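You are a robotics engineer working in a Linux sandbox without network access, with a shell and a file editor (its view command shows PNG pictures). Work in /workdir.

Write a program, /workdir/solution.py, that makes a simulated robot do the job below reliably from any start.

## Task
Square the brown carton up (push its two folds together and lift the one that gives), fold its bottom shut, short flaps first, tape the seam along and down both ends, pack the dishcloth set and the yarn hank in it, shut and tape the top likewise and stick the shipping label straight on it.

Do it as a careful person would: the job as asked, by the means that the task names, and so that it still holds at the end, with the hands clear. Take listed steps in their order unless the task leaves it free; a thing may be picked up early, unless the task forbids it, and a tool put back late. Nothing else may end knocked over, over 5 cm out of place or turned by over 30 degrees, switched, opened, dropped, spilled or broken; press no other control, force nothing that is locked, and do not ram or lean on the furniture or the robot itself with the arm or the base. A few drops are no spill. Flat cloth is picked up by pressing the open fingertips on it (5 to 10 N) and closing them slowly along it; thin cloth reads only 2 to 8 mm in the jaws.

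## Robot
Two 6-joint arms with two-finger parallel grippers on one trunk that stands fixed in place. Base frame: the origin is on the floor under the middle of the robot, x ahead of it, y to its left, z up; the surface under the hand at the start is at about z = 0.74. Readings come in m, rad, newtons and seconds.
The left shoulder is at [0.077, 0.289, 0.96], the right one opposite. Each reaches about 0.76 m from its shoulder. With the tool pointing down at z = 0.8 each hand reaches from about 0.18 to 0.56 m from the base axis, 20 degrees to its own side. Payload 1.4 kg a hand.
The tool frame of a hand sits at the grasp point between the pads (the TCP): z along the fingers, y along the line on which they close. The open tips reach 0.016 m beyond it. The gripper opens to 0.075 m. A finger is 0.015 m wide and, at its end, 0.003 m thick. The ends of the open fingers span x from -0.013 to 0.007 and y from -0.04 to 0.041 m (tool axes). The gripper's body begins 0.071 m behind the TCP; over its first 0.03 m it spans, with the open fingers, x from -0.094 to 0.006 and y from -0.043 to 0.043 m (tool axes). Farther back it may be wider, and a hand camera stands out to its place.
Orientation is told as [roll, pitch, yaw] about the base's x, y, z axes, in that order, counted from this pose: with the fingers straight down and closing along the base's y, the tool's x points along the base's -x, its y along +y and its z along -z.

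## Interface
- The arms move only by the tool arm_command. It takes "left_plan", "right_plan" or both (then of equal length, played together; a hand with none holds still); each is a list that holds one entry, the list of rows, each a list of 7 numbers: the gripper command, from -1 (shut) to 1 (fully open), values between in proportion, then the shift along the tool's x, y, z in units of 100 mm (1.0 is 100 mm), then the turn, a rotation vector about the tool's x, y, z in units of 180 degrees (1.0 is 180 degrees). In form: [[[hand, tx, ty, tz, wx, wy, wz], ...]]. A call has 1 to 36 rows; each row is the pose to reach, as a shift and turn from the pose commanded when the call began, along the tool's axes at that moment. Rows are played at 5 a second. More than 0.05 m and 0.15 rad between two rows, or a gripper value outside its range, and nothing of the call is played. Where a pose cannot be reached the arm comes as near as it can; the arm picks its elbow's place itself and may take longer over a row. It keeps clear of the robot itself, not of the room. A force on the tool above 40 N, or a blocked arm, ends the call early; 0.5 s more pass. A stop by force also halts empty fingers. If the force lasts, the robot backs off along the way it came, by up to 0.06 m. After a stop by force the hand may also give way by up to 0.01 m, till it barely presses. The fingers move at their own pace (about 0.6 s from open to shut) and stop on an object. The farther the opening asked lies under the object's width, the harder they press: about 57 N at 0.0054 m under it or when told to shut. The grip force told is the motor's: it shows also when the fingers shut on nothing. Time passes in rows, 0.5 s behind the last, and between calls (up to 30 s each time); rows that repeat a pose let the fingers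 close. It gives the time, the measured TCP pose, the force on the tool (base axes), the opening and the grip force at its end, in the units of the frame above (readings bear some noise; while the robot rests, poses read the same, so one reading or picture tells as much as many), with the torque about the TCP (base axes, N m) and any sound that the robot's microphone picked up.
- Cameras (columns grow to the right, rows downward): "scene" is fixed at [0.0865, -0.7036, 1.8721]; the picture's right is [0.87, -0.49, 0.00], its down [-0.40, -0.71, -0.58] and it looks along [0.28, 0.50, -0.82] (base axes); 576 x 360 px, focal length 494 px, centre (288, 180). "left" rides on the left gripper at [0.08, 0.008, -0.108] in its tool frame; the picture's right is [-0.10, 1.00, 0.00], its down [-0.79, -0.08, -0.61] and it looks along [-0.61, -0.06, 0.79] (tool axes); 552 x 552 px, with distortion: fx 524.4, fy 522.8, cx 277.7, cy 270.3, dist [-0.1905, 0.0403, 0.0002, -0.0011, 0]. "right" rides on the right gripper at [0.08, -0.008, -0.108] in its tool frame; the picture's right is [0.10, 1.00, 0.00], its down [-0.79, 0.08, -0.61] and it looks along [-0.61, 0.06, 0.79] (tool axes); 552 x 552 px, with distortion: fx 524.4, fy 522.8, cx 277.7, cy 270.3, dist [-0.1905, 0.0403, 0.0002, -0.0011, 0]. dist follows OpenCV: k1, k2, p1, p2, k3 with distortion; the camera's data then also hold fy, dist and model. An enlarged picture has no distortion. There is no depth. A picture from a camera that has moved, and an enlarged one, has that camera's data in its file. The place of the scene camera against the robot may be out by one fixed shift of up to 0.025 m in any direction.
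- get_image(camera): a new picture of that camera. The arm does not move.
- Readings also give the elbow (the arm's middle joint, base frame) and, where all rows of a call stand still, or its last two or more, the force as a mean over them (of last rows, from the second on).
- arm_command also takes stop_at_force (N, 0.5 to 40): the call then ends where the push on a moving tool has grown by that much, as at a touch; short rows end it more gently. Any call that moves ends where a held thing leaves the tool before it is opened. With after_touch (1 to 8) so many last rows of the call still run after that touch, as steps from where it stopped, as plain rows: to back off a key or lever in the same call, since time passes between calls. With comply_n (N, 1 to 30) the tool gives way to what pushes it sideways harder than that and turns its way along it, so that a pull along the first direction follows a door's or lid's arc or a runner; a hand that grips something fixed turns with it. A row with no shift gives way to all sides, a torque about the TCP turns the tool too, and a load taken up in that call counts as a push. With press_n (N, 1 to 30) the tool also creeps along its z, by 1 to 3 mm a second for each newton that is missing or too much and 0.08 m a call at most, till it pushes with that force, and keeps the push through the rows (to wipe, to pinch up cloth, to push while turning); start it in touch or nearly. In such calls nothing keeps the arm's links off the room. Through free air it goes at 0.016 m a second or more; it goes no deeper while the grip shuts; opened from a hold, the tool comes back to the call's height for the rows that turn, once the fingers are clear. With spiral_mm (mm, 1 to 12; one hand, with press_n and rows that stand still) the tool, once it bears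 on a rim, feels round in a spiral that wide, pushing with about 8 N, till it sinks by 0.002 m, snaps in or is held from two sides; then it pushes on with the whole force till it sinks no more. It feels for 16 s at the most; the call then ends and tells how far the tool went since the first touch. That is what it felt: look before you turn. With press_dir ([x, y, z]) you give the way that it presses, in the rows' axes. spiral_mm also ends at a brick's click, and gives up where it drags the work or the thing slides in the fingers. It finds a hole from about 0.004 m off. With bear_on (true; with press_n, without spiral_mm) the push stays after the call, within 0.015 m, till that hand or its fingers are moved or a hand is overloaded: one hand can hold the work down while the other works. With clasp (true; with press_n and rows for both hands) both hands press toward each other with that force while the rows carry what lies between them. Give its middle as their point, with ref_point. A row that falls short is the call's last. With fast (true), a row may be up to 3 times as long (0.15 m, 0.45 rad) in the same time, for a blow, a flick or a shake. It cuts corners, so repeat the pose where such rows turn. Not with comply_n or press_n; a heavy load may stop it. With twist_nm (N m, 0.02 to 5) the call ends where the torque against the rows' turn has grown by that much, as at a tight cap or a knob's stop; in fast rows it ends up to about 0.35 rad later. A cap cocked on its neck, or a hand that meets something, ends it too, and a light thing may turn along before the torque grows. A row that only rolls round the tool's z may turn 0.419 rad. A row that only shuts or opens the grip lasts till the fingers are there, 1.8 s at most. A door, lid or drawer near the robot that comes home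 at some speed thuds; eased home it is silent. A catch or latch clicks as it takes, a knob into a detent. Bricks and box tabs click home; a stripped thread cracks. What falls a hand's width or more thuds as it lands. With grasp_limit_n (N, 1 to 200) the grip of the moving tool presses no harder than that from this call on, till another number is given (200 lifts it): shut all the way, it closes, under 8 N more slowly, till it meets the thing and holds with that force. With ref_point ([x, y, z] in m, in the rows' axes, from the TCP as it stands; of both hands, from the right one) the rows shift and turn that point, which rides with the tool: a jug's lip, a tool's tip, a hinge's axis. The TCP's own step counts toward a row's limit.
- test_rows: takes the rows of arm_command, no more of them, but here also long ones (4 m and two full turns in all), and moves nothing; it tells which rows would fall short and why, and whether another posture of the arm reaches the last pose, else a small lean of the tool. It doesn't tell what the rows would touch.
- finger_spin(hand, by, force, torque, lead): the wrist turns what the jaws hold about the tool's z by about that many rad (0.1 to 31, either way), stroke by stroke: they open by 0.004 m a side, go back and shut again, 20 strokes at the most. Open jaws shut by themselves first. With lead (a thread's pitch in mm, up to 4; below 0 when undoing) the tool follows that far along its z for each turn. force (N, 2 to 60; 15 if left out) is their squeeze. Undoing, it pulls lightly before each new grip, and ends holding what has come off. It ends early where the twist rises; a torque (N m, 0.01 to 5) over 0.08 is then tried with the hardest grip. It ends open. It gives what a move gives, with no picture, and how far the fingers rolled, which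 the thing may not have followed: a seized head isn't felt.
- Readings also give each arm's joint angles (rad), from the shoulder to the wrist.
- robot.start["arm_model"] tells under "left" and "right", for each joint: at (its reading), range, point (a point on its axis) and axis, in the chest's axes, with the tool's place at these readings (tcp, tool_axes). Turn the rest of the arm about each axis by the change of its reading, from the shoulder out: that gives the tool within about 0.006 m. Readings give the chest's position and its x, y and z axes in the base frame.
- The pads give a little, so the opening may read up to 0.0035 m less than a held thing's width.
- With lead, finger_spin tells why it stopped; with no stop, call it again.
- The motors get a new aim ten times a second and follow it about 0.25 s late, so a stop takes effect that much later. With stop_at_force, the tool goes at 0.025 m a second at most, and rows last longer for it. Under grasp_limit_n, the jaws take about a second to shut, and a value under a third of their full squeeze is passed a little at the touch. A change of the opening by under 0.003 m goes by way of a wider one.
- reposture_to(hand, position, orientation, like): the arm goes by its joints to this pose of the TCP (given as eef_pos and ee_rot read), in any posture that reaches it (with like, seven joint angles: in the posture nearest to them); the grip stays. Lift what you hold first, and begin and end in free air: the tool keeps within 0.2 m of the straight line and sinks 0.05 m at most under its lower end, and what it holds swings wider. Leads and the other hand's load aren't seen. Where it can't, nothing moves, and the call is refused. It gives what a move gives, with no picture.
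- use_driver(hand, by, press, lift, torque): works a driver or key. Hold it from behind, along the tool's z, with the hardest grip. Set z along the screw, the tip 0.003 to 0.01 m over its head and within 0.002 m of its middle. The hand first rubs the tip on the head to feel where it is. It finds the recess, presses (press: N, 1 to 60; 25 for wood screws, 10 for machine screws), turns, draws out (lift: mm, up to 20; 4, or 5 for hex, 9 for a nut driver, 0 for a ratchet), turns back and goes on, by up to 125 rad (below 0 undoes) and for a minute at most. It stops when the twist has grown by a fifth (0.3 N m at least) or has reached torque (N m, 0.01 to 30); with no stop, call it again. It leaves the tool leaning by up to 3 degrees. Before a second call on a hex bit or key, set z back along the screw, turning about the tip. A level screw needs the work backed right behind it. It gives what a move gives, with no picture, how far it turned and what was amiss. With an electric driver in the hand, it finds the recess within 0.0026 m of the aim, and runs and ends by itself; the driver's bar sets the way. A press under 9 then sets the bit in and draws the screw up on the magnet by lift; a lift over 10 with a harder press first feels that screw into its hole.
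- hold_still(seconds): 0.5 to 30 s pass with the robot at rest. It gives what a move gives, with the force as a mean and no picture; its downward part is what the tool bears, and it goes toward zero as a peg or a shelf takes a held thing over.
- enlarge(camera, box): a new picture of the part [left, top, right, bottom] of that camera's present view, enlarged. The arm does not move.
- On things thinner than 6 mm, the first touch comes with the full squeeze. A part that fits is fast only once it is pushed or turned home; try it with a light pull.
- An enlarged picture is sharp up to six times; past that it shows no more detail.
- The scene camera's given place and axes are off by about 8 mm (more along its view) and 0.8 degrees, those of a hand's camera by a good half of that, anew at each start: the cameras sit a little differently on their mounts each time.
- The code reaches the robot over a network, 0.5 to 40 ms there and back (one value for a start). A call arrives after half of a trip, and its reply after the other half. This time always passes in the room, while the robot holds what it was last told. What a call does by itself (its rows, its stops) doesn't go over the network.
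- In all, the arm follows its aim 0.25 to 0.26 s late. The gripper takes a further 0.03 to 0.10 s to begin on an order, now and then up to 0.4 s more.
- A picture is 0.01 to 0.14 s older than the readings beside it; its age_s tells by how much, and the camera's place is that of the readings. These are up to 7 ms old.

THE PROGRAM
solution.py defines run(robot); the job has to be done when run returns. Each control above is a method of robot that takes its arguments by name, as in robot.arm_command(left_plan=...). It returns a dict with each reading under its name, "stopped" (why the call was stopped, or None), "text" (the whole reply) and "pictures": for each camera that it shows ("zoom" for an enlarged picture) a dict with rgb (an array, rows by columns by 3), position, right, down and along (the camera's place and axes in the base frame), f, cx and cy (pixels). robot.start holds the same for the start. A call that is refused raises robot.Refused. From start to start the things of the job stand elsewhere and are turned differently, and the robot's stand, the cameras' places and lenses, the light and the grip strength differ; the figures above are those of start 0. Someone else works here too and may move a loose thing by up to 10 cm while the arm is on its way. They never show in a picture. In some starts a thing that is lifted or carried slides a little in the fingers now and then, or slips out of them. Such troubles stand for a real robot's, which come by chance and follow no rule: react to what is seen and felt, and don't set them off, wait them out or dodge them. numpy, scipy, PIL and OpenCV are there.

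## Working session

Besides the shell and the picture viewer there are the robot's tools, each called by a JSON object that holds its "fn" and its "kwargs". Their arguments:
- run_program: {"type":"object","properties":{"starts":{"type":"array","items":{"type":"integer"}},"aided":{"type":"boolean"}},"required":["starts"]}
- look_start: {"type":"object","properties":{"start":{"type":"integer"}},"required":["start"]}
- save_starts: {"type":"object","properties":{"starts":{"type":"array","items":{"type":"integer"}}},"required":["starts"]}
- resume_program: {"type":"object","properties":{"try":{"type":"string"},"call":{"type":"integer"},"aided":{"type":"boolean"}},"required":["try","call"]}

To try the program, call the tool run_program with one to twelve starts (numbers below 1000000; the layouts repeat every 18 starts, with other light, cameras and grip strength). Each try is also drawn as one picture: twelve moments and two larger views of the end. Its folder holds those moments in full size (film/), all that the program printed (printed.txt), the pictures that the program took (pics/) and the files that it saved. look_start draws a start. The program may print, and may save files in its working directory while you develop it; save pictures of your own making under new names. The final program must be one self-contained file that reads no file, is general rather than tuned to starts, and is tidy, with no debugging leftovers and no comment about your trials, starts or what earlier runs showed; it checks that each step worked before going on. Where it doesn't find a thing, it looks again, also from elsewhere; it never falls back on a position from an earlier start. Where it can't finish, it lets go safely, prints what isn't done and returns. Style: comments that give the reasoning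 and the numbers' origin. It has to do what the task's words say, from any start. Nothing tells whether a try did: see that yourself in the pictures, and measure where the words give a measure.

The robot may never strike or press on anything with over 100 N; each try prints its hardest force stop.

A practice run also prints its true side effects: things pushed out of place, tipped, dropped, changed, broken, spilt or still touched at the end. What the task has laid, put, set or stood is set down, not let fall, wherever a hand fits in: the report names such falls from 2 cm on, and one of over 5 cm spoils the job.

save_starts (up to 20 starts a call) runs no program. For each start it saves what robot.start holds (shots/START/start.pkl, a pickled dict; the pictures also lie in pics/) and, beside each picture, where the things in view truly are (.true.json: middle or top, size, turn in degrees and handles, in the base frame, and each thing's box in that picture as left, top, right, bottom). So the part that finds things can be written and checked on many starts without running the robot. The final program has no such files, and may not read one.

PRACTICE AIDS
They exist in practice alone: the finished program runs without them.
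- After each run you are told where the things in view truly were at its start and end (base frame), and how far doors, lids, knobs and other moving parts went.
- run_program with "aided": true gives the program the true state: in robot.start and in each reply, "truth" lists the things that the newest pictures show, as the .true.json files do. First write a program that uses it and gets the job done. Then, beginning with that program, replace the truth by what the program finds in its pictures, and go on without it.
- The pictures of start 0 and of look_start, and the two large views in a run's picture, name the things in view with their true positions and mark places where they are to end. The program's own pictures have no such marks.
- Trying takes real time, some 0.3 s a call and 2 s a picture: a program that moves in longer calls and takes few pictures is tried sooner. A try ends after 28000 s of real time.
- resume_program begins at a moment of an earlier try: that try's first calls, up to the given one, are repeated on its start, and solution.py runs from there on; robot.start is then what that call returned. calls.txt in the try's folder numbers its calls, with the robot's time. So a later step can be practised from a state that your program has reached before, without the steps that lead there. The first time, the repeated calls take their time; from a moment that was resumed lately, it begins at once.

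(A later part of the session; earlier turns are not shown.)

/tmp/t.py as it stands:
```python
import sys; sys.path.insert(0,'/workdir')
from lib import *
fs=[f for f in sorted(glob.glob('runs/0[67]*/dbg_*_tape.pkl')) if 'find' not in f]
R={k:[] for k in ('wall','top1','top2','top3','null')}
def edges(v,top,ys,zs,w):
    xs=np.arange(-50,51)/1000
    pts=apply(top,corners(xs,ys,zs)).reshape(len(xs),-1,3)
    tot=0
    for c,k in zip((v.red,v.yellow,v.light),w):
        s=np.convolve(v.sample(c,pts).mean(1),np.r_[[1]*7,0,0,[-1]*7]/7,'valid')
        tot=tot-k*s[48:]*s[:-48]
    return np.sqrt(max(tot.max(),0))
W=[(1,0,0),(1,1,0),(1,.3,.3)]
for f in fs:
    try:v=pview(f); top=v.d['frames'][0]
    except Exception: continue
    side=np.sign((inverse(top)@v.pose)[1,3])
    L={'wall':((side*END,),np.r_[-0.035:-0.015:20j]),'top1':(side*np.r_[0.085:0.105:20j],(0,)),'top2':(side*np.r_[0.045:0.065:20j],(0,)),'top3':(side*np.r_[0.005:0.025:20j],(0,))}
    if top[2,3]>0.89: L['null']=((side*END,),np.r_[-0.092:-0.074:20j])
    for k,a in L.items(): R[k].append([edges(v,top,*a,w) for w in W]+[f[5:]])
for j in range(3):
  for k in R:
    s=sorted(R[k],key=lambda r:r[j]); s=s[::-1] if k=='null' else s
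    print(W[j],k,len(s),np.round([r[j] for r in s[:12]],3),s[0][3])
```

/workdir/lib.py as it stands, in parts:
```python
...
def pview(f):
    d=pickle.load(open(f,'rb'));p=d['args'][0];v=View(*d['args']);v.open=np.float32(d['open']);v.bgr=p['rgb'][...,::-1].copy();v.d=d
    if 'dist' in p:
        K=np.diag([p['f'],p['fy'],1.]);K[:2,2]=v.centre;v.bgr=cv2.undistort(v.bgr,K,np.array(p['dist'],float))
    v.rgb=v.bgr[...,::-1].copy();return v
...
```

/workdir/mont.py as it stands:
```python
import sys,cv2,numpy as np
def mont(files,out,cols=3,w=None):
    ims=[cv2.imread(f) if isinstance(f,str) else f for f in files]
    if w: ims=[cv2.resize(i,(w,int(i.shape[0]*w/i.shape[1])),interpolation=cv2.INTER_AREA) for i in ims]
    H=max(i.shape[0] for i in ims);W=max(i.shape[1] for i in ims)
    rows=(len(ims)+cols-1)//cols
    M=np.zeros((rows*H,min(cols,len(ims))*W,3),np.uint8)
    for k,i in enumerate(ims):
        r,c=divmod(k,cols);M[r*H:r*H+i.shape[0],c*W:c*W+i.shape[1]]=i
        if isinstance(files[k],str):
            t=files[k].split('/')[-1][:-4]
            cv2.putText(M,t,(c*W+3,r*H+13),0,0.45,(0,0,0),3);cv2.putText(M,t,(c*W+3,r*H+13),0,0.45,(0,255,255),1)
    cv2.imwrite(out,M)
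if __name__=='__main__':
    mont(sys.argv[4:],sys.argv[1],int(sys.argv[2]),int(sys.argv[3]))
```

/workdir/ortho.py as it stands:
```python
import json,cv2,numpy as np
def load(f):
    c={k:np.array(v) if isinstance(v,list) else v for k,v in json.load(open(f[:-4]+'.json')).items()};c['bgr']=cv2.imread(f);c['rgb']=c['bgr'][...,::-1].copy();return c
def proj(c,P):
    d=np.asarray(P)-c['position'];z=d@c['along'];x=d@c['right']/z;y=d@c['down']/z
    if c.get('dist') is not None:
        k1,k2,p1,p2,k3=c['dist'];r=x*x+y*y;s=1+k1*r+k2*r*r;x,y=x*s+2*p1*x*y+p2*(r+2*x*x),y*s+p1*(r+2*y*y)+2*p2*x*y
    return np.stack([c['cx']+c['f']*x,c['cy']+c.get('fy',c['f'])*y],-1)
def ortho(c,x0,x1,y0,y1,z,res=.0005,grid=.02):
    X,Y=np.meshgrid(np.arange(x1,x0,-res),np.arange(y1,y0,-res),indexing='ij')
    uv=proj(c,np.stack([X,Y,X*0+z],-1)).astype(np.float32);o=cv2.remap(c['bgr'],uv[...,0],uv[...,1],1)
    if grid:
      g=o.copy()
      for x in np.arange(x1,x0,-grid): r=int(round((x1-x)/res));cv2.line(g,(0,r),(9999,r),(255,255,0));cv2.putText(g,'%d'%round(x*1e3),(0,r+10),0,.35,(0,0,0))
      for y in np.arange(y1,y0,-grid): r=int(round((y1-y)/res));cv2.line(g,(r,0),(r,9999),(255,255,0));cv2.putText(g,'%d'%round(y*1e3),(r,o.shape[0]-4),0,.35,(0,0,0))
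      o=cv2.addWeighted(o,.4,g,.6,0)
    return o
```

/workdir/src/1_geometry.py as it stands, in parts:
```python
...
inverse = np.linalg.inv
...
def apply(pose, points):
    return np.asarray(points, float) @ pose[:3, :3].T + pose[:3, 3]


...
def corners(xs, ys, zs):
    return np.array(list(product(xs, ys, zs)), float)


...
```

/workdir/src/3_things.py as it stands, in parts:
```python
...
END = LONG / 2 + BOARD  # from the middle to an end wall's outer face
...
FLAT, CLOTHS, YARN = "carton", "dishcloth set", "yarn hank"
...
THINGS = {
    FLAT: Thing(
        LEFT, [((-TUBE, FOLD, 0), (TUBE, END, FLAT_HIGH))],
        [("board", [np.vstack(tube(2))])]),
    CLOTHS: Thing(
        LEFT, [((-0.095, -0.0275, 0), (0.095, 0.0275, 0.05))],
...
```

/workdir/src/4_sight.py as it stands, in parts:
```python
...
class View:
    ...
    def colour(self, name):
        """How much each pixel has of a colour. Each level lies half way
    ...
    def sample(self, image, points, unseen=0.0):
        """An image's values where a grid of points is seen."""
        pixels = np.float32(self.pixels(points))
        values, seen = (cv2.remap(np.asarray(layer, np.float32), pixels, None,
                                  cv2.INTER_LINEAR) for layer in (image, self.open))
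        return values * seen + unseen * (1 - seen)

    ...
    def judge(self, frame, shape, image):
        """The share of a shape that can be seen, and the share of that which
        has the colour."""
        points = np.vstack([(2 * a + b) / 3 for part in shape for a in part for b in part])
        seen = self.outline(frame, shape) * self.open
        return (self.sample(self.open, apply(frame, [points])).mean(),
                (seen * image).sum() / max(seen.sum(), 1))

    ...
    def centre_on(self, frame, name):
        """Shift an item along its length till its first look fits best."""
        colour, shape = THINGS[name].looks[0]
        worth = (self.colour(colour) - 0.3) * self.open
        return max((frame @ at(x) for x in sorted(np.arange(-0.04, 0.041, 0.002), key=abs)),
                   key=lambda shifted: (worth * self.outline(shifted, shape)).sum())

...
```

```bash
cd /workdir; cat src/9_job.py
```

```text
# ------------------------------------------------------------------- the job

TRIES = 6  # for each step


def lack(distance, wanted):
    return max(wanted - distance, 0)


def near(frame, goal):
    return apart(frame, goal) < 0.02 and abs(yaw_of(inverse(goal) @ frame)) < 6


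def facing(x, y):
    """A place for the carton, turned so that it spares both wrists alike."""
    return on_table(x, y, 75 * y)


class Job:
    def __init__(self, robot):
        self.arms = arms = Arms(robot)
        self.bench = bench = Bench(robot, arms)
        self.handling = Handling(arms, bench)
        self.carton = Carton(arms, bench)
        self.taping = Taping(arms, bench, self.handling)
        self.labelling = Labelling(arms, bench, self.handling)
        self.spot = self.open_spot = self.flat_spot = None
        self.needed = []  # the room that the carton and the left hand need
        self.wall_angle = 0

    def steps(self):
        def shutting(face, height):
            return [(f"folding the {face}'s short flaps", partial(self.fold_short_flaps, height)),
                    (f"folding the {face}'s long flaps", partial(self.fold_long_flaps, height)),
                    (f"taping the {face}", partial(self.tape, height)),
                    ("putting the gun back", self.taping.return_gun),
                    (f"checking the {face}'s tape", partial(self.check_tape, height))]

        square = partial(tube, 90)
        bottom_up, top_up = partial(standing, BOTTOM_UP), partial(standing, TOP_UP)
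        taped = partial(bottom_up, 90, 90, 90)
        return [
            ("finding the things", self.plan),
            ("squaring the carton up", self.square_up),
            ("turning it bottom up", partial(self.tumble, square, HINGE, bottom_up, TUBE)),
            *shutting("bottom", BOTTOM_UP),
            ("laying it on its side", partial(self.tumble, taped, TUBE, lying_shut, HINGE)),
            ("turning it top up", partial(self.tumble, lying_shut, HINGE, top_up, TOP_UP / 2)),
            ("packing the dishcloth set", partial(self.pack, CLOTHS, -1)),
            ("packing the yarn hank", partial(self.pack, YARN, 1)),
            *shutting("top", TOP_UP),
            ("laying the label on", self.lay_label),
            ("pressing the label on", self.press_label)]

    def attempt(self, step):
        """Do a step. Each one begins with a look, so after a setback the hands
        only have to let go before it is done again."""
        for count in range(TRIES):
            try:
                if count:
                    self.let_go()
                return step()
            except Setback as setback:
                print("Setback:", setback)
                dbg('SETBACK', where_of(setback), setback, true())  # dev
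        raise Setback("too many setbacks")

    def let_go(self):
        """Take the hands off the work and lay down what they hold."""
        for hand in (RIGHT, LEFT):
            self.arms.back_off(hand)
        self.handling.find_what_slipped()
        if self.arms.load[RIGHT].name == GUN:
            self.taping.put_gun_back()
        if self.arms.load[LEFT].name:
            self.handling.set_down(self.needed)

    def _air(self, points, names=(GUN, LABEL, "leaflet")):
        return min(block.distance(points).min()
                   for name in names for block in self.arms.room[name])

    def _choose_spot(self):
        """Where the carton is to be shut and taped: as near as the table, the
        gun, the feeder and the leaflet allow to (0.42, -0.02), where both
        arms have the most to spare in their joints."""
        def cost(spot):
            point = spot[:3, 3]
            x, y, _ = point
            crowding = (lack(self._air(point, [GUN]), 0.16) + lack(self._air(point, [LABEL]), 0.2)
                        + lack(self._air(point, ["leaflet"]), 0.18) + lack(x, 0.42) / 2
                        + lack(x - self.bench.near_edge, 0.115))
            return 5 * crowding + np.hypot(x - 0.42, y + 0.02)
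        spots = [facing(x, y) for x, y in product(
            np.arange(0.36, 0.52, 0.01), np.arange(-0.12, 0.13, 0.01))]
        self.spot = min(spots, key=cost)
        # To reach into it from above, the left arm needs it a little nearer.
        self.open_spot = facing(max(self.spot[0, 3] - 0.02, 0.395), max(self.spot[1, 3], 0.05))

    def _choose_flat_spot(self):
        """Where the flat carton is to be opened: near the spot, with room for
        the right hand beside it."""
        outline = corners(np.r_[-TUBE:TUBE:7j], np.r_[FOLD:END:7j], (0,))

        def cost(frame):
            hand = self.carton.at_right_fold(frame, 10, 0, 0.02)
            gap = self.arms.gaps(RIGHT, joints_of(RIGHT, hand)[0], 0,
                                 (FLAT, CLOTHS, YARN, "table", "arm")).min()
            crowding = (lack(self._air(apply(frame, outline)), 0.025) + lack(gap, 0.02)
                        + lack(frame[0, 3] - self.bench.near_edge, 0.1))
            return 8 * crowding + apart(frame, at(y=0.08) @ self.spot)
        self.flat_spot = min((on_table(x, y) for x, y in product(
            np.arange(0.34, 0.53, 0.015), np.arange(-0.05, 0.25, 0.015))), key=cost)

    def plan(self):
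        self.bench.survey()
        self._choose_spot()
        self._choose_flat_spot()
        dbg('spots', xy(self.spot), xy(self.open_spot), xy(self.flat_spot))  # dev

    def make_room(self, flat_spot):
        """Move the items out of the way of the carton and the left hand."""
        self.needed = [Block(self.spot, (-0.14, -0.14, 0), (0.14, 0.14, 0.1)),
                       Block(self.open_spot, (-TUBE, -END, 0), (TUBE, 0.16, 0.1)),
                       Block(flat_spot, (-TUBE, FOLD, 0), (TUBE, 0.19, 0.1)),
                       Block(flat_spot, (-0.02, 0, 0), (0.1, 0.28, 0.1))]
        for name in (CLOTHS, YARN, CLOTHS):  # the first may have waited for the second's place
            points = self.arms.room[name][0].points(7)
            if min(block.distance(points).min() for block in self.needed) < 0.005:
                self.handling.take_item(name, ANY_GRASP)
                self.handling.set_down(self.needed)

    def square_up(self):
        for _ in range(12):
            if self.wall_angle > 20:
                _, self.wall_angle = self.bench.see_carton(self.wall_angle, tube=tube)
            if 78 < self.wall_angle < 102:
                self.bench.note_carton(self.bench.carton, tube(90))
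                return
            if self.wall_angle > 20:
                self.make_room(self.bench.carton)
                self.wall_angle = self.carton.fold_over(self.wall_angle)
                continue
            self.make_room(self.flat_spot)
            self.bench.locate(FLAT)
            if near(self.bench.carton, self.flat_spot):
                self.make_room(self.bench.carton)
                self.wall_angle = 30  # it may give, even if the push ends early
                self.wall_angle = self.carton.push_folds_together()
            else:
                self.carton.slide(self.flat_spot)
        raise Setback("the carton did not stay square")

    def tumble(self, before, height, after, new_height):
        """Turn the carton head over heels, from one shape to another."""
        for _ in range(3):
            if "after" in self.bench.see_carton(before=before, after=after):
                return
            self.carton.carry(self.open_spot, height, new_height)
            self.bench.note_carton(self.open_spot, after())
        raise Setback("the carton did not turn over")

    def bring(self, goal, height, **shapes):
        """Carry the standing carton to a frame, unless it is there; returns
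        which of some shapes it has."""
        for _ in range(4):
            name, = self.bench.see_carton(**shapes)
            if near(self.bench.carton, goal):
                return name
            self.carton.carry(goal, height - 0.04)
            self.bench.note_carton(goal, self.bench.shape)
        raise Setback("the carton did not get to its place")

    def fold_short_flaps(self, height):
        shapes = {"upright": partial(standing, height), "folded": partial(standing, height, 68)}
        self.bring(self.open_spot, height, **shapes)
        self.carton.fold_short_flaps(height)
        self.check_folded(shapes)

    def fold_long_flaps(self, height):
        shapes = {"upright": partial(standing, height, 68),
                  "begun": partial(standing, height, 85, 0, 40),
                  "folded": partial(standing, height, 87, 52, 52)}
        begun = self.bring(self.open_spot, height, **shapes) != "upright"
        self.carton.fold_long_flaps(height, begun)
        self.check_folded(shapes)

    def check_folded(self, shapes):
        self.bench.note_carton(self.bench.carton, shapes["folded"]())
        if "folded" not in self.bench.see_carton(**shapes):
            raise Setback("the flaps did not stay folded")

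    def tape(self, height):
        self.bring(self.spot @ rz(TAPING_YAW), height)
        top = self.bench.carton @ at(z=height)
        self.taping.hold_shut(top)
        self.taping.take_gun()
        self.taping.lay(top)
        self.bench.note_carton(self.bench.carton, standing(height, 90, 90, 90))

    def check_tape(self, height):
        self.bring(self.spot, height)
        if not self.taping.covered(self.bench.carton @ at(z=height)):
            self.tape(height)
            self.taping.return_gun()
            raise Setback("the tape had a gap, and another strip has been laid")

    def pack(self, name, side):
        self.bring(self.open_spot, TOP_UP)
        if name in self.arms.room:
            if not self.handling.within_reach(name, UPRIGHT_GRASP):
                self.handling.take_item(name, ANY_GRASP)
                self.handling.set_down([])
            self.handling.pack(name, side)
        if not self.handling.packed(side):
            self.bench.locate(name)
            raise Setback(f"the {name} does not lie in the carton")

    def lay_label(self):
        self.bring(self.labelling.plan(self.spot), TOP_UP)
        if self.arms.load[RIGHT].name != LABEL:
            self.labelling.take()
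        self.labelling.lay()

    def press_label(self):
        self.labelling.press_on()
        self.bench.see_carton()
        if not self.labelling.straight():
            raise Setback("the label does not lie flat and straight")


def run(robot):
    job = Job(robot)
    steps = job.steps()
    try:
        while steps:
            job.attempt(steps[0][1])
            del steps[0]
        print("The carton is packed, taped and labelled.")
    except (Setback, robot.Refused):
        print("Not done:", "; ".join(what for what, _ in steps))
        with suppress(Setback, robot.Refused):
            job.let_go()
            for hand in SIDE:
                job.arms.park(hand, lambda bulk: 0)
```

```bash
cd /workdir; cat >> /tmp/t.py <<'E'
s=sorted(R['top3'],key=lambda r:r[0])[:6]+sorted(R['wall'],key=lambda r:r[0])[:1]+sorted(R['top2'],key=lambda r:r[0])[:1]
print(' '.join('runs/'+r[3].replace('pkl','jpg') for r in s),file=open('/tmp/fl','w'))
E
python3 /tmp/t.py >/dev/null; cat /tmp/fl; rm -f v/a.png; python3 mont.py v/a.png 4 360 $(cat /tmp/fl)
```

```text
runs/073_start48/dbg_480_tape.jpg runs/073_start48/dbg_412_tape.jpg runs/073_start48/dbg_359_tape.jpg runs/073_start48/dbg_287_tape.jpg runs/075_start72/dbg_321_tape.jpg runs/070_start41/dbg_264_tape.jpg runs/064_start23/dbg_276_tape.jpg runs/066_start22/dbg_330_tape.jpg
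```

View /workdir/v/a.png

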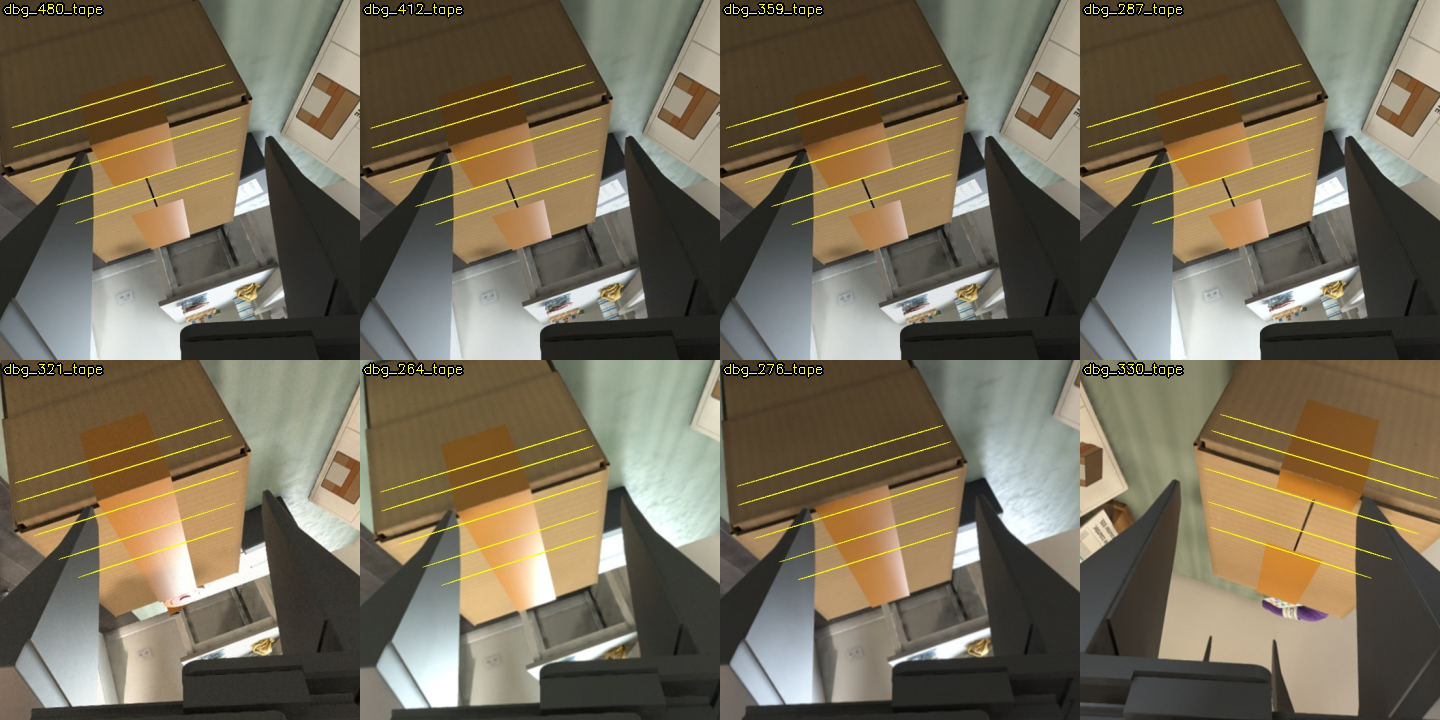

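```bash
cd /workdir; cat > /tmp/t.py <<'E'
import sys; sys.path.insert(0,'/workdir')
from lib import *
fs=[f for f in sorted(glob.glob('runs/0[67]*/dbg_*_tape.pkl')) if 'find' not in f]
from collections import defaultdict
R=defaultdict(list)
def edges(v,top,ys,zs):
    xs=np.arange(-46,47)/1000
    pts=apply(top,corners(xs,ys,zs)).reshape(len(xs),-1,3)
    s=np.hypot(*[np.convolve(v.sample(c,pts).mean(1),np.r_[[1]*7,0,0,[-1]*7]/7,'valid') for c in (v.red,v.yellow)])
    return np.minimum(s[48:],s[:-48]).max(), np.sqrt(s[48:]*s[:-48]).max()
for f in fs:
    try:v=pview(f); top=v.d['frames'][0]
    except Exception: continue
    side=np.sign((inverse(top)@v.pose)[1,3])
    L={'wall':((side*END,),np.r_[-0.035:-0.015:20j])}
    for k in range(5): L[f'top{k}']=(side*(0.021*k+np.r_[0:0.02:20j]),(0,))
    if top[2,3]>0.89: L['null']=((side*END,),np.r_[-0.092:-0.074:20j])
    for k,a in L.items(): R[k].append([*edges(v,top,*a),f[5:]])
for j in range(2):
  for k in R:
    s=sorted(R[k],key=lambda r:r[j]); s=s[::-1] if k=='null' else s
    print(j,k,len(s),np.round([r[j] for r in s[:10]],3),[r[2][:11].replace('start','') for r in s[:6]])
E
python3 /tmp/t.py
```

```text
0 wall 226 [0.003 0.048 0.057 0.058 0.063 0.064 0.064 0.144 0.15  0.151] ['064_23', '075_67', '075_67', '075_67', '075_67', '075_67']
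0 top0 226 [0.002 0.003 0.003 0.004 0.095 0.109 0.111 0.113 0.113 0.117] ['073_48', '073_48', '073_48', '073_48', '067_27', '075_81']
0 top1 226 [0.003 0.005 0.007 0.007 0.01  0.095 0.1   0.103 0.105 0.106] ['073_48', '073_48', '073_48', '073_48', '066_22', '073_45']
0 top2 226 [0.012 0.048 0.05  0.051 0.056 0.118 0.119 0.126 0.126 0.131] ['066_22', '073_48', '073_48', '073_48', '073_48', '073_45']
0 top3 226 [0.012 0.102 0.123 0.123 0.123 0.127 0.131 0.132 0.136 0.136] ['066_22', '067_33', '070_41', '070_51', '074_61', '070_41']
0 top4 226 [0.077 0.091 0.093 0.094 0.1   0.1   0.106 0.108 0.11  0.117] ['075_72', '067_33', '074_61', '074_61', '075_71', '070_41']
0 null 128 [0.02  0.018 0.012 0.012 0.012 0.012 0.011 0.011 0.011 0.01 ] ['070_42', '074_59', '075_76', '075_67', '067_31', '074_58']
1 wall 226 [0.004 0.062 0.067 0.079 0.084 0.084 0.085 0.155 0.181 0.189] ['064_23', '075_67', '075_67', '075_67', '075_67', '075_67']
1 top0 226 [0.005 0.005 0.006 0.007 0.175 0.191 0.204 0.206 0.215 0.216] ['073_48', '073_48', '073_48', '073_48', '070_46', '070_46']
1 top1 226 [0.008 0.008 0.011 0.015 0.016 0.197 0.199 0.199 0.206 0.207] ['073_48', '073_48', '066_22', '073_48', '073_48', '070_46']
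1 top2 226 [0.033 0.082 0.089 0.111 0.119 0.19  0.196 0.211 0.216 0.217] ['066_22', '073_48', '073_48', '073_48', '073_48', '073_48']
1 top3 226 [0.054 0.184 0.2   0.2   0.201 0.201 0.205 0.207 0.207 0.211] ['066_22', '070_44', '075_72', '073_48', '070_44', '074_61']
1 top4 226 [0.185 0.204 0.209 0.215 0.217 0.22  0.224 0.232 0.233 0.234] ['075_72', '073_48', '067_33', '073_48', '070_41', '074_61']
1 null 128 [0.021 0.019 0.013 0.013 0.013 0.013 0.013 0.012 0.012 0.012] ['070_42', '074_59', '075_67', '074_58', '067_31', '070_37']
```

```bash
cd /workdir; sed -n '/^def from_end/,/^$/p' src/*.py; grep -n "def inhand" -A10 dev.py; sed -n 75,84p dev.py; cat > /tmp/t.py <<'E'
import sys; sys.path.insert(0,'/workdir')
from lib import *
import re
out=[]
for d in sorted(glob.glob('runs/07*')):
    for l in open(d+'/out.txt'):
        m=re.match(r'\[(\d+)\] inhand (dishcloth set|yarn hank)',l)
        if not m: continue
        f=f'{d}/dbg_{int(m[1]):03d}_inhand.pkl'
        v=pview(f); fr=v.d['frames'][0]; name=m[2]
        s=v.centre_on(fr,name); c,shape=THINGS[name].looks[0]
        out.append((name,round(v.judge(s,shape,v.colour(c))[1],2),round((inverse(fr)@s)[0,3],3),f))
pickle.dump(out,open('/tmp/inh.pkl','wb'))
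for name in (CLOTHS,YARN):
    o=sorted(r for r in out if r[0]==name); print(name,len(o))
    for r in o[:14]: print('%.2f %.3f %s'%r[1:])
    print('big',[('%.2f %.3f'%r[1:3],r[3][5:24]) for r in o if abs(r[2])>0.008 and r[1]>0.3])
E
python3 /tmp/t.py; rm -f v/a.png; python3 mont.py v/a.png 3 400 runs/075_start65/dbg_{090,092,108}_find_dish.jpg
```

```text
def from_end(hand, x, out, z, slant, lean=0.0, camera=1):
    """Fingers that come in from the hand's own end of the carton, slanted
    inward and closing across it, with their ends `out` from its middle. The
    hand's camera is on the inner side (1) or the outer one (-1)."""
    side = SIDE[hand]
    return tips_at(x, side * out, z, lean=lean, roll=-side * slant,
                   spin=90 * side * camera)

42:def inhand(hand, name, hold):
43-    v = JOB.bench.look(hand); t = true(name); F = JOB.arms.pose(hand) @ inverse(hold)
44-    if not hasattr(v, 'rgb'): return
45-    T = SPY.truth.get({'tape gun': 'red tape gun'}.get(name, name))
46-    dbg('inhand', name, JOB.arms.opening(hand), *([(1000 * apply(inverse(F), p)).round() for p in [T['centre']] + T.get('handles', [])] + [t[-1]] if T else []))
47-    snap('inhand', v, *[(F, l[1]) for l in THINGS[name].looks], extra=(name,))
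48-def dbg(*a): builtins.print(f'[{SPY.n if SPY else 0}]', *[round(x, 4) if isinstance(x, (float, np.floating)) else x for x in a], file=_out, flush=True)
49-def xy(f): return None if f is None else (round(float(f[0, 3]), 3), round(float(f[1, 3]), 3), round(float(yaw_of(f)), 1))
50-def true(name='carton'):
51-    T = SPY.truth
52-    if name == 'carton':
@_patch(View, 'settle')
def _(old, s, name, *a):
    f = old(s, name, *a); dbg('find', name, 'hand' if s.size[0] > 400 else 'scene', xy(f), str(true(name))[:75])
    snap('find_' + name[:4], s, *([(f, l[1]) for l in THINGS[name].looks] if f is not None else []), extra=(name, *a)); return f
_warned = set()
@_patch(Arms, '_command')
def _(old, s, hand, pose, push):
    q, m = s.solve(hand, pose)
    if m < -.03 and (SPY.n // 10, where(), hand) not in _warned: _warned.add((SPY.n // 10, where(), hand)); dbg('WARN reach', where(), hand, q.round(2), m)
    return old(s, hand, pose, push)
dishcloth set 174
0.00 0.040 runs/075_start65/dbg_345_inhand.pkl
0.00 0.040 runs/075_start65/dbg_365_inhand.pkl
0.00 0.040 runs/075_start65/dbg_385_inhand.pkl
0.00 0.040 runs/075_start65/dbg_405_inhand.pkl
0.00 0.040 runs/075_start65/dbg_425_inhand.pkl
0.00 0.040 runs/075_start65/dbg_445_inhand.pkl
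0.05 0.030 runs/075_start65/dbg_342_inhand.pkl
0.14 0.002 runs/074_start59/dbg_324_inhand.pkl
0.15 0.000 runs/074_start58/dbg_350_inhand.pkl
0.15 0.004 runs/070_start44/dbg_109_inhand.pkl
0.18 0.006 runs/075_start70/dbg_208_inhand.pkl
0.20 0.006 runs/074_start62/dbg_330_inhand.pkl
0.20 0.018 runs/073_start60/dbg_331_inhand.pkl
0.26 0.004 runs/074_start62/dbg_110_inhand.pkl
big [('0.34 0.010', '074_start62/dbg_112'), ('0.52 0.010', '075_start76/dbg_365'), ('0.69 0.010', '075_start65/dbg_412'), ('0.69 0.010', '075_start70/dbg_265'), ('0.69 0.010', '075_start70/dbg_267'), ('0.72 0.010', '075_start65/dbg_362'), ('0.72 0.010', '075_start65/dbg_372'), ('0.72 0.010', '075_start65/dbg_402')]
yarn hank 164
0.61 -0.004 runs/074_start64/dbg_375_inhand.pkl
0.64 -0.008 runs/075_start66/dbg_126_inhand.pkl
0.64 -0.008 runs/075_start66/dbg_128_inhand.pkl
0.64 0.028 runs/070_start49/dbg_339_inhand.pkl
0.65 0.030 runs/070_start49/dbg_337_inhand.pkl
0.66 -0.006 runs/073_start45/dbg_398_inhand.pkl
0.66 -0.006 runs/073_start45/dbg_400_inhand.pkl
0.66 -0.006 runs/075_start76/dbg_123_inhand.pkl
0.66 0.002 runs/075_start70/dbg_228_inhand.pkl
0.67 -0.002 runs/075_start68/dbg_122_inhand.pkl
0.67 -0.002 runs/075_start76/dbg_125_inhand.pkl
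0.67 0.002 runs/070_start49/dbg_351_inhand.pkl
0.67 0.002 runs/070_start51/dbg_387_inhand.pkl
0.67 0.002 runs/070_start51/dbg_399_inhand.pkl
big [('0.64 0.028', '070_start49/dbg_339'), ('0.65 0.030', '070_start49/dbg_337'), ('0.73 -0.010', '070_start44/dbg_350'), ('0.73 -0.010', '072_start37/dbg_379'), ('0.74 0.010', '073_start40/dbg_341'), ('0.75 0.010', '073_start40/dbg_344')]
```

View /workdir/v/a.png

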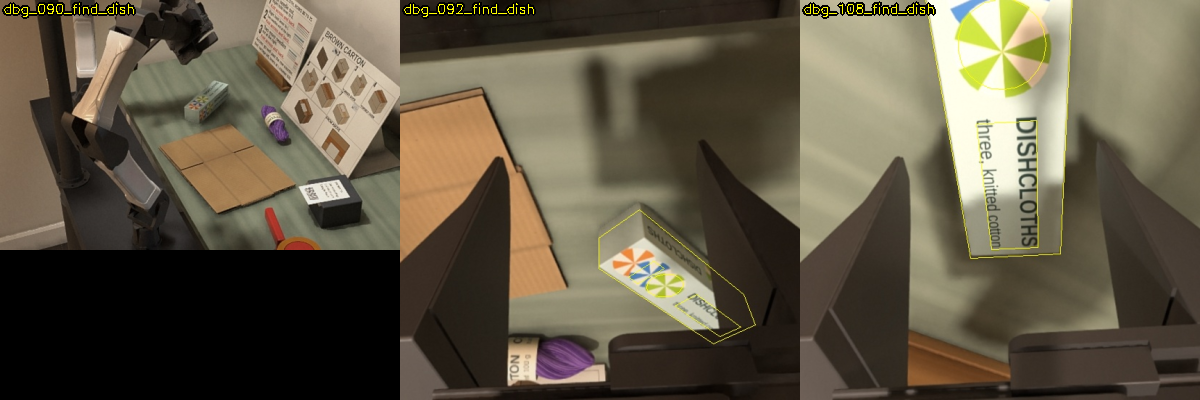

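```bash
cd /workdir; sed -n 21,60p runs/075_start65/out.txt | cut -c1-150 | grep -vE 'squeeze|fold'; rm -f v/a.png; python3 mont.py v/a.png 3 500 runs/075_start65/dbg_{118_find_cart,127_find_cart,146_carton,163_carton,175_carton,227_carton}.jpg
```

```text
[106] == STEP 1 squaring the carton up t 164.1 cpu 16
[106]  choose _best_way:1376 l [0.0, (0.0, 0.0, -0.0)] spare 0.55 gap 0.033 robot 0.0s
[108] find dishcloth set hand (0.464, 0.357, -142.5) None
[109] reach dishcloth set [-0.002 -0.003 -0.001]
[110] take dishcloth set 0.0541 (0.464, 0.357, -142.5) None
[112] inhand dishcloth set 0.0541
[112]  choose set_down:1474 l [(0.43, 0.46, 180.0)] spare 0.54 gap 0.031 robot 0.1s
[112] shift dishcloth set (0.464, 0.357, -142.5) (0.43, 0.46, 180.0) 0.108
[114] inhand dishcloth set 0.0541
[118] find carton scene (0.383, 0.12, 6.2) T wall - b[-,-,-,-] t[-,-,-,-]
[118]  choose slide:1583 l [0.0, 0.13, 15.0] spare 0.87 gap 0.040 robot 0.2s
[119]  choose slide:1583 r [0.0, 0.13, 15.0] spare 1.13 gap 0.036 robot 0.2s
[127] find carton scene (0.417, 0.114, 0.5) T wall - b[-,-,-,-] t[-,-,-,-]
[130] confirm 0.98 seen 0.45
[131] table [-0.003  0.112  0.003] [-0.003 -0.294  0.004]
[133] sq 2 6 [-0.002  0.111  0.003] [-0.001 -0.261  0.006] 5.0 -5.5  - b
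[134] sq 8 14 [-0.002  0.11   0.002] [-0.002 -0.261  0.012] 10.9 -12.7  - b
[135] sq 20 20 [-0.002  0.11   0.002] [-0.005 -0.254  0.047] 16.2 -17.8  - b
[136] sq 24 25.5 [-0.001  0.109  0.002] [-0.005 -0.25   0.06 ] 21.5 -22.5  - b
[137] sq 31 14 [-0.002  0.11   0.002] [-0.003 -0.243  0.074] 11.0 -13.1  - b
[138] sq 40 9 [-0.002  0.111  0.002] [-0.002 -0.232  0.091] 5.4 -7.9  - b
[139] sq 55 6 [-0.001  0.111  0.003] [-0.002 -0.204  0.12 ] 4.6 -6.4  - b
[140] sq 75 4 [-0.002  0.111  0.003] [-0.    -0.155  0.146] 2.4 -5.1  - b
[141] sq 75 3 [-0.002  0.111  0.003] [-0.    -0.154  0.146] 1.3 -4.3  - b
[146] carton (0.422, 0.129, 2.2) tube [22.05] iou 0.915 0.916 0.915 0.916 0.876 T wall - b[-,-,-,-] t[-,-,-,-]
[149] confirm 0.88 seen 0.49
[156] 140 T wall - b[-,-,-,-] t[-,-,-,-]
[161] carton (0.419, 0.168, -2.5) tube [85.062] iou 0.981 T wall - b[-,-,-,-] t[-,-,-,-]
[162] == STEP 2 turning it bottom up t 286.0 cpu 21
[163] carton (0.419, 0.164, -1.8) before [] iou 0.962 0.734 T wall - b[-,-,-,-] t[-,-,-,-]
[163] WARN choose carry:1728 l [45.0, 45.0, 1.0] spare -0.01 gap -0.002 dishcloth set 0.2s
[163]  choose carry:1728 r [55.0, 57.0, -1.0] spare 0.13 gap 0.031 beam 0.3s
[163] WARN route attempt:2225>tumble:2321>carry:1733>travel:573 left dishcloth set -0.0017 ends -0.0017 21 0.0144
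[167] confirm 0.95 seen 0.39
[169] clamp 0.2314 [-0.001  0.115  0.078] [ 0.003 -0.116  0.078]
[175] carton (0.38, 0.045, 25.4) after [] iou 0.797 0.885 0.797 0.885 0.796 0.885 0.797 0.884 0.801 0.884 T wall - b[-,-,-,-] t[-,-,-,-]
```

View /workdir/v/a.png

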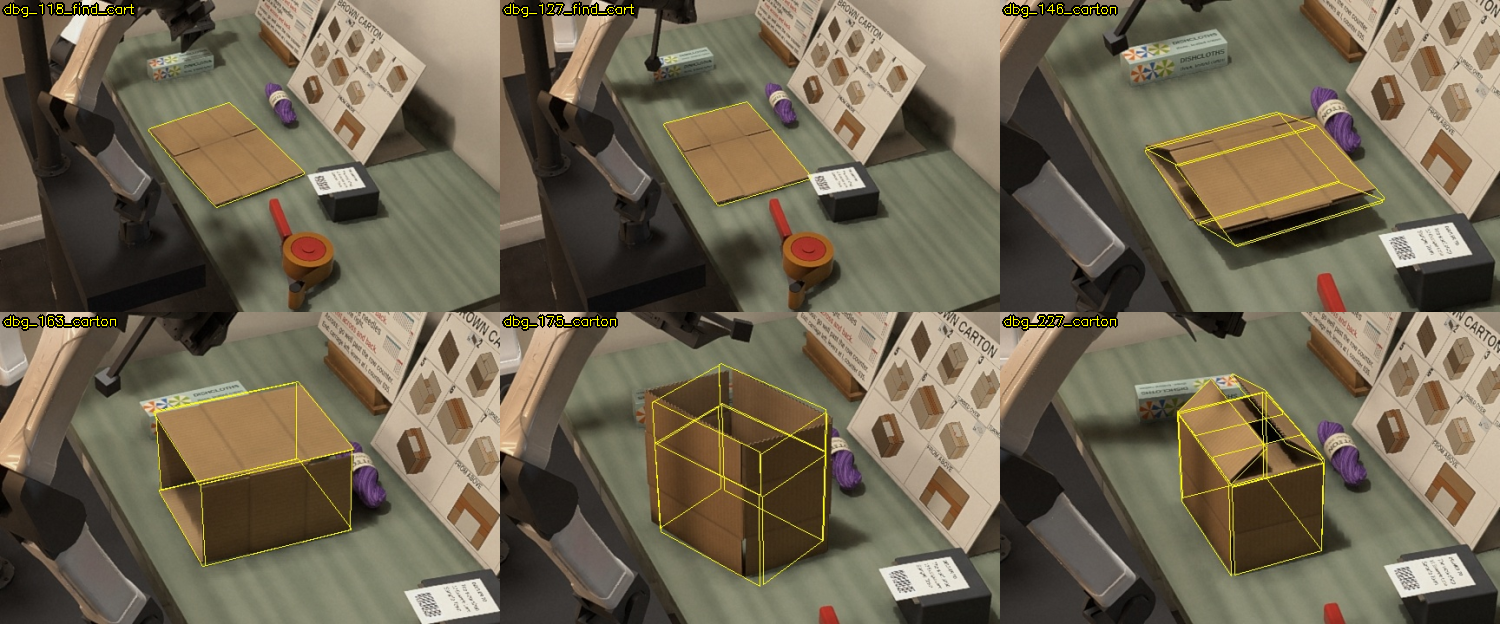

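```bash
cd /workdir; grep -H 'WARN choose' runs/07[345]*/out.txt | grep -v start70 | awk '{for(i=1;i<=NF;i++) if($i=="gap" && $(i+1)<0.006) print}' | sed 's/runs.//; s/.out.txt//; s/WARN choose//' | cut -c1-140 | head -30; echo; grep -H '\] carton (' runs/07[345]*/out.txt | awk '{m=0; for(i=1;i<=NF;i++){if($i=="iou")s=i; if($i=="T")e=i}; for(i=s+1;i<e;i++) if($i>m)m=$i; if(m<0.9) print}' | sed 's/runs.//; s/.out.txt//; s/ T wall.*//' | cut -c1-150 | head -40; sed -n '/def see_carton/,/def confirm_carton/p' src/5_bench.py
```

```text
073_start38:[1]  peer:1122 l [0.0, 0.0, 0.4] spare 0.34 gap -0.032 arm 0.0s
073_start38:[109]  _best_way:1366 l [0.0, (0.0, 0.0, -0.0)] spare 0.44 gap -0.029 leaflet 0.1s
073_start38:[192]  easiest:1792 l [-16.0] spare 0.07 gap 0.000 carton 0.0s
073_start38:[368]  easiest:1792 l [-12.0] spare 0.06 gap 0.000 carton 0.0s
073_start39:[204]  easiest:1792 l [-12.0] spare 0.14 gap 0.000 carton 0.0s
073_start40:[193]  easiest:1792 l [-12.0] spare 0.11 gap 0.000 carton 0.0s
073_start40:[262]  put_gun_back:1907 r [0.0, 0.0] spare 0.73 gap 0.003 carton 0.1s
073_start40:[302]  carry:1715 r [50.0, 69.0, 1.0] spare 0.08 gap -0.007 tape gun 0.4s
073_start40:[365]  easiest:1792 l [-12.0] spare 0.15 gap 0.000 carton 0.0s
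073_start45:[213]  easiest:1792 l [-12.0] spare 0.16 gap 0.000 carton 0.0s
073_start45:[355]  carry:1715 r [50.0, 57.0, -1.0] spare 0.17 gap 0.002 tape gun 0.3s
073_start45:[433]  easiest:1792 l [-12.0] spare 0.13 gap 0.000 carton 0.0s
073_start47:[182]  carry:1715 l [50.0, 45.0, 1.0] spare 0.01 gap 0.002 dishcloth set 0.2s
073_start47:[207]  easiest:1792 l [-12.0] spare 0.08 gap 0.000 carton 0.0s
073_start47:[395]  easiest:1792 l [-12.0] spare 0.05 gap 0.000 carton 0.0s
073_start48:[195]  easiest:1792 l [-12.0] spare 0.11 gap 0.000 carton 0.0s
073_start48:[636]  easiest:1792 l [-12.0] spare 0.15 gap 0.000 carton 0.0s
073_start50:[194]  easiest:1792 l [-12.0] spare 0.03 gap 0.000 carton 0.0s
073_start50:[326]  carry:1715 r [45.0, 45.0, 1.0] spare 0.08 gap 0.002 label 0.3s
073_start50:[388]  easiest:1792 l [-12.0] spare 0.05 gap 0.000 carton 0.0s
073_start53:[179]  carry:1715 l [55.0, 51.0, 1.0] spare 0.12 gap 0.004 dishcloth set 0.3s
073_start53:[204]  easiest:1792 l [-12.0] spare 0.13 gap 0.000 carton 0.0s
073_start53:[317]  carry:1715 r [50.0, 63.0, -1.0] spare -0.01 gap 0.001 label 0.3s
073_start53:[382]  easiest:1792 l [-12.0] spare 0.13 gap 0.000 carton 0.0s
073_start55:[193]  easiest:1792 l [-12.0] spare 0.04 gap 0.000 carton 0.0s
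073_start60:[196]  easiest:1792 l [-12.0] spare 0.13 gap 0.000 carton 0.0s
073_start60:[374]  easiest:1792 l [-12.0] spare 0.10 gap 0.000 carton 0.0s
073_start60:[472]  plan:2061 r [-90.0] spare 0.23 gap 0.002 tape gun 0.0s
073_start60:[474]  _best_way:1366 r [0.0, (-0.056, 0.0, 90.0)] spare 0.23 gap 0.002 tape gun 0.0s
074_start39:[214]  easiest:1799 l [-12.0] spare 0.15 gap 0.000 carton 0.0s

073_start38:[495] carton (0.418, -0.042, -6.2) noted [] iou 0.853 0.853 0.853 0.853 0.852
073_start40:[179] carton (0.413, 0.048, 2.9) after [] iou 0.536 0.889 0.548 0.889 0.534 0.887 0.547 0.888 0.663 0.886
073_start40:[181] carton (0.414, 0.047, 2.8) upright [] iou 0.888 0.787 0.889 0.787 0.889 0.786 0.889 0.787 0.888 0.787
073_start40:[191] carton (0.414, 0.048, 3.0) folded [] iou 0.595 0.890 0.593 0.890 0.595 0.890 0.596 0.890 0.595 0.890
073_start40:[193] carton (0.415, 0.048, 3.1) upright [] iou 0.889 0.808 0.837 0.887 0.807 0.836 0.888 0.809 0.838 0.889 0.809 0.835 0.889 0.807 0.838
073_start45:[193] carton (0.499, 0.177, -10.3) noted [] iou 0.883 0.883 0.884 0.884 0.882
073_start47:[289] carton (0.424, -0.021, 56.6) noted [] iou 0.883 0.884 0.883 0.884 0.883
073_start48:[628] carton (0.412, 0.052, 2.6) noted [] iou 0.854 0.855 0.854 0.854 0.855
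074_start57:[361] carton (0.405, 0.047, 2.7) noted [] iou 0.840 0.840 0.841 0.840 0.840
074_start59:[271] carton (0.424, -0.031, 55.1) noted [] iou 0.874 0.874 0.874 0.874 0.874
074_start63:[407] carton (0.409, 0.05, 3.4) noted [] iou 0.866 0.866 0.867 0.867 0.866
075_start65:[175] carton (0.38, 0.045, 25.4) after [] iou 0.797 0.885 0.797 0.885 0.796 0.885 0.797 0.884 0.801 0.884
075_start65:[177] carton (0.379, 0.047, 25.7) upright [] iou 0.885 0.822 0.885 0.821 0.885 0.820 0.885 0.821 0.885 0.822
075_start71:[370] carton (0.407, 0.054, 3.1) noted [] iou 0.807 0.807 0.807 0.806 0.806
075_start71:[385] carton (0.412, 0.052, 3.0) noted [] iou 0.771 0.772 0.772 0.772 0.772
    def see_carton(self, *angles, **shapes):
        """Measure where the carton is, in the shape that was last noted or in
        the best of some others; returns that shape's name and its angles."""
        shapes = shapes or {"noted": self.shape.copy}
        overlap, frame, name, bent = self._fit_carton(self.carton_view(), shapes, angles)
        if overlap < 0.8:
            raise Setback("the carton does not look as it should")
        self.note_carton(frame, shapes[name](*bent))
        return name, *bent

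    def confirm_carton(self):
```

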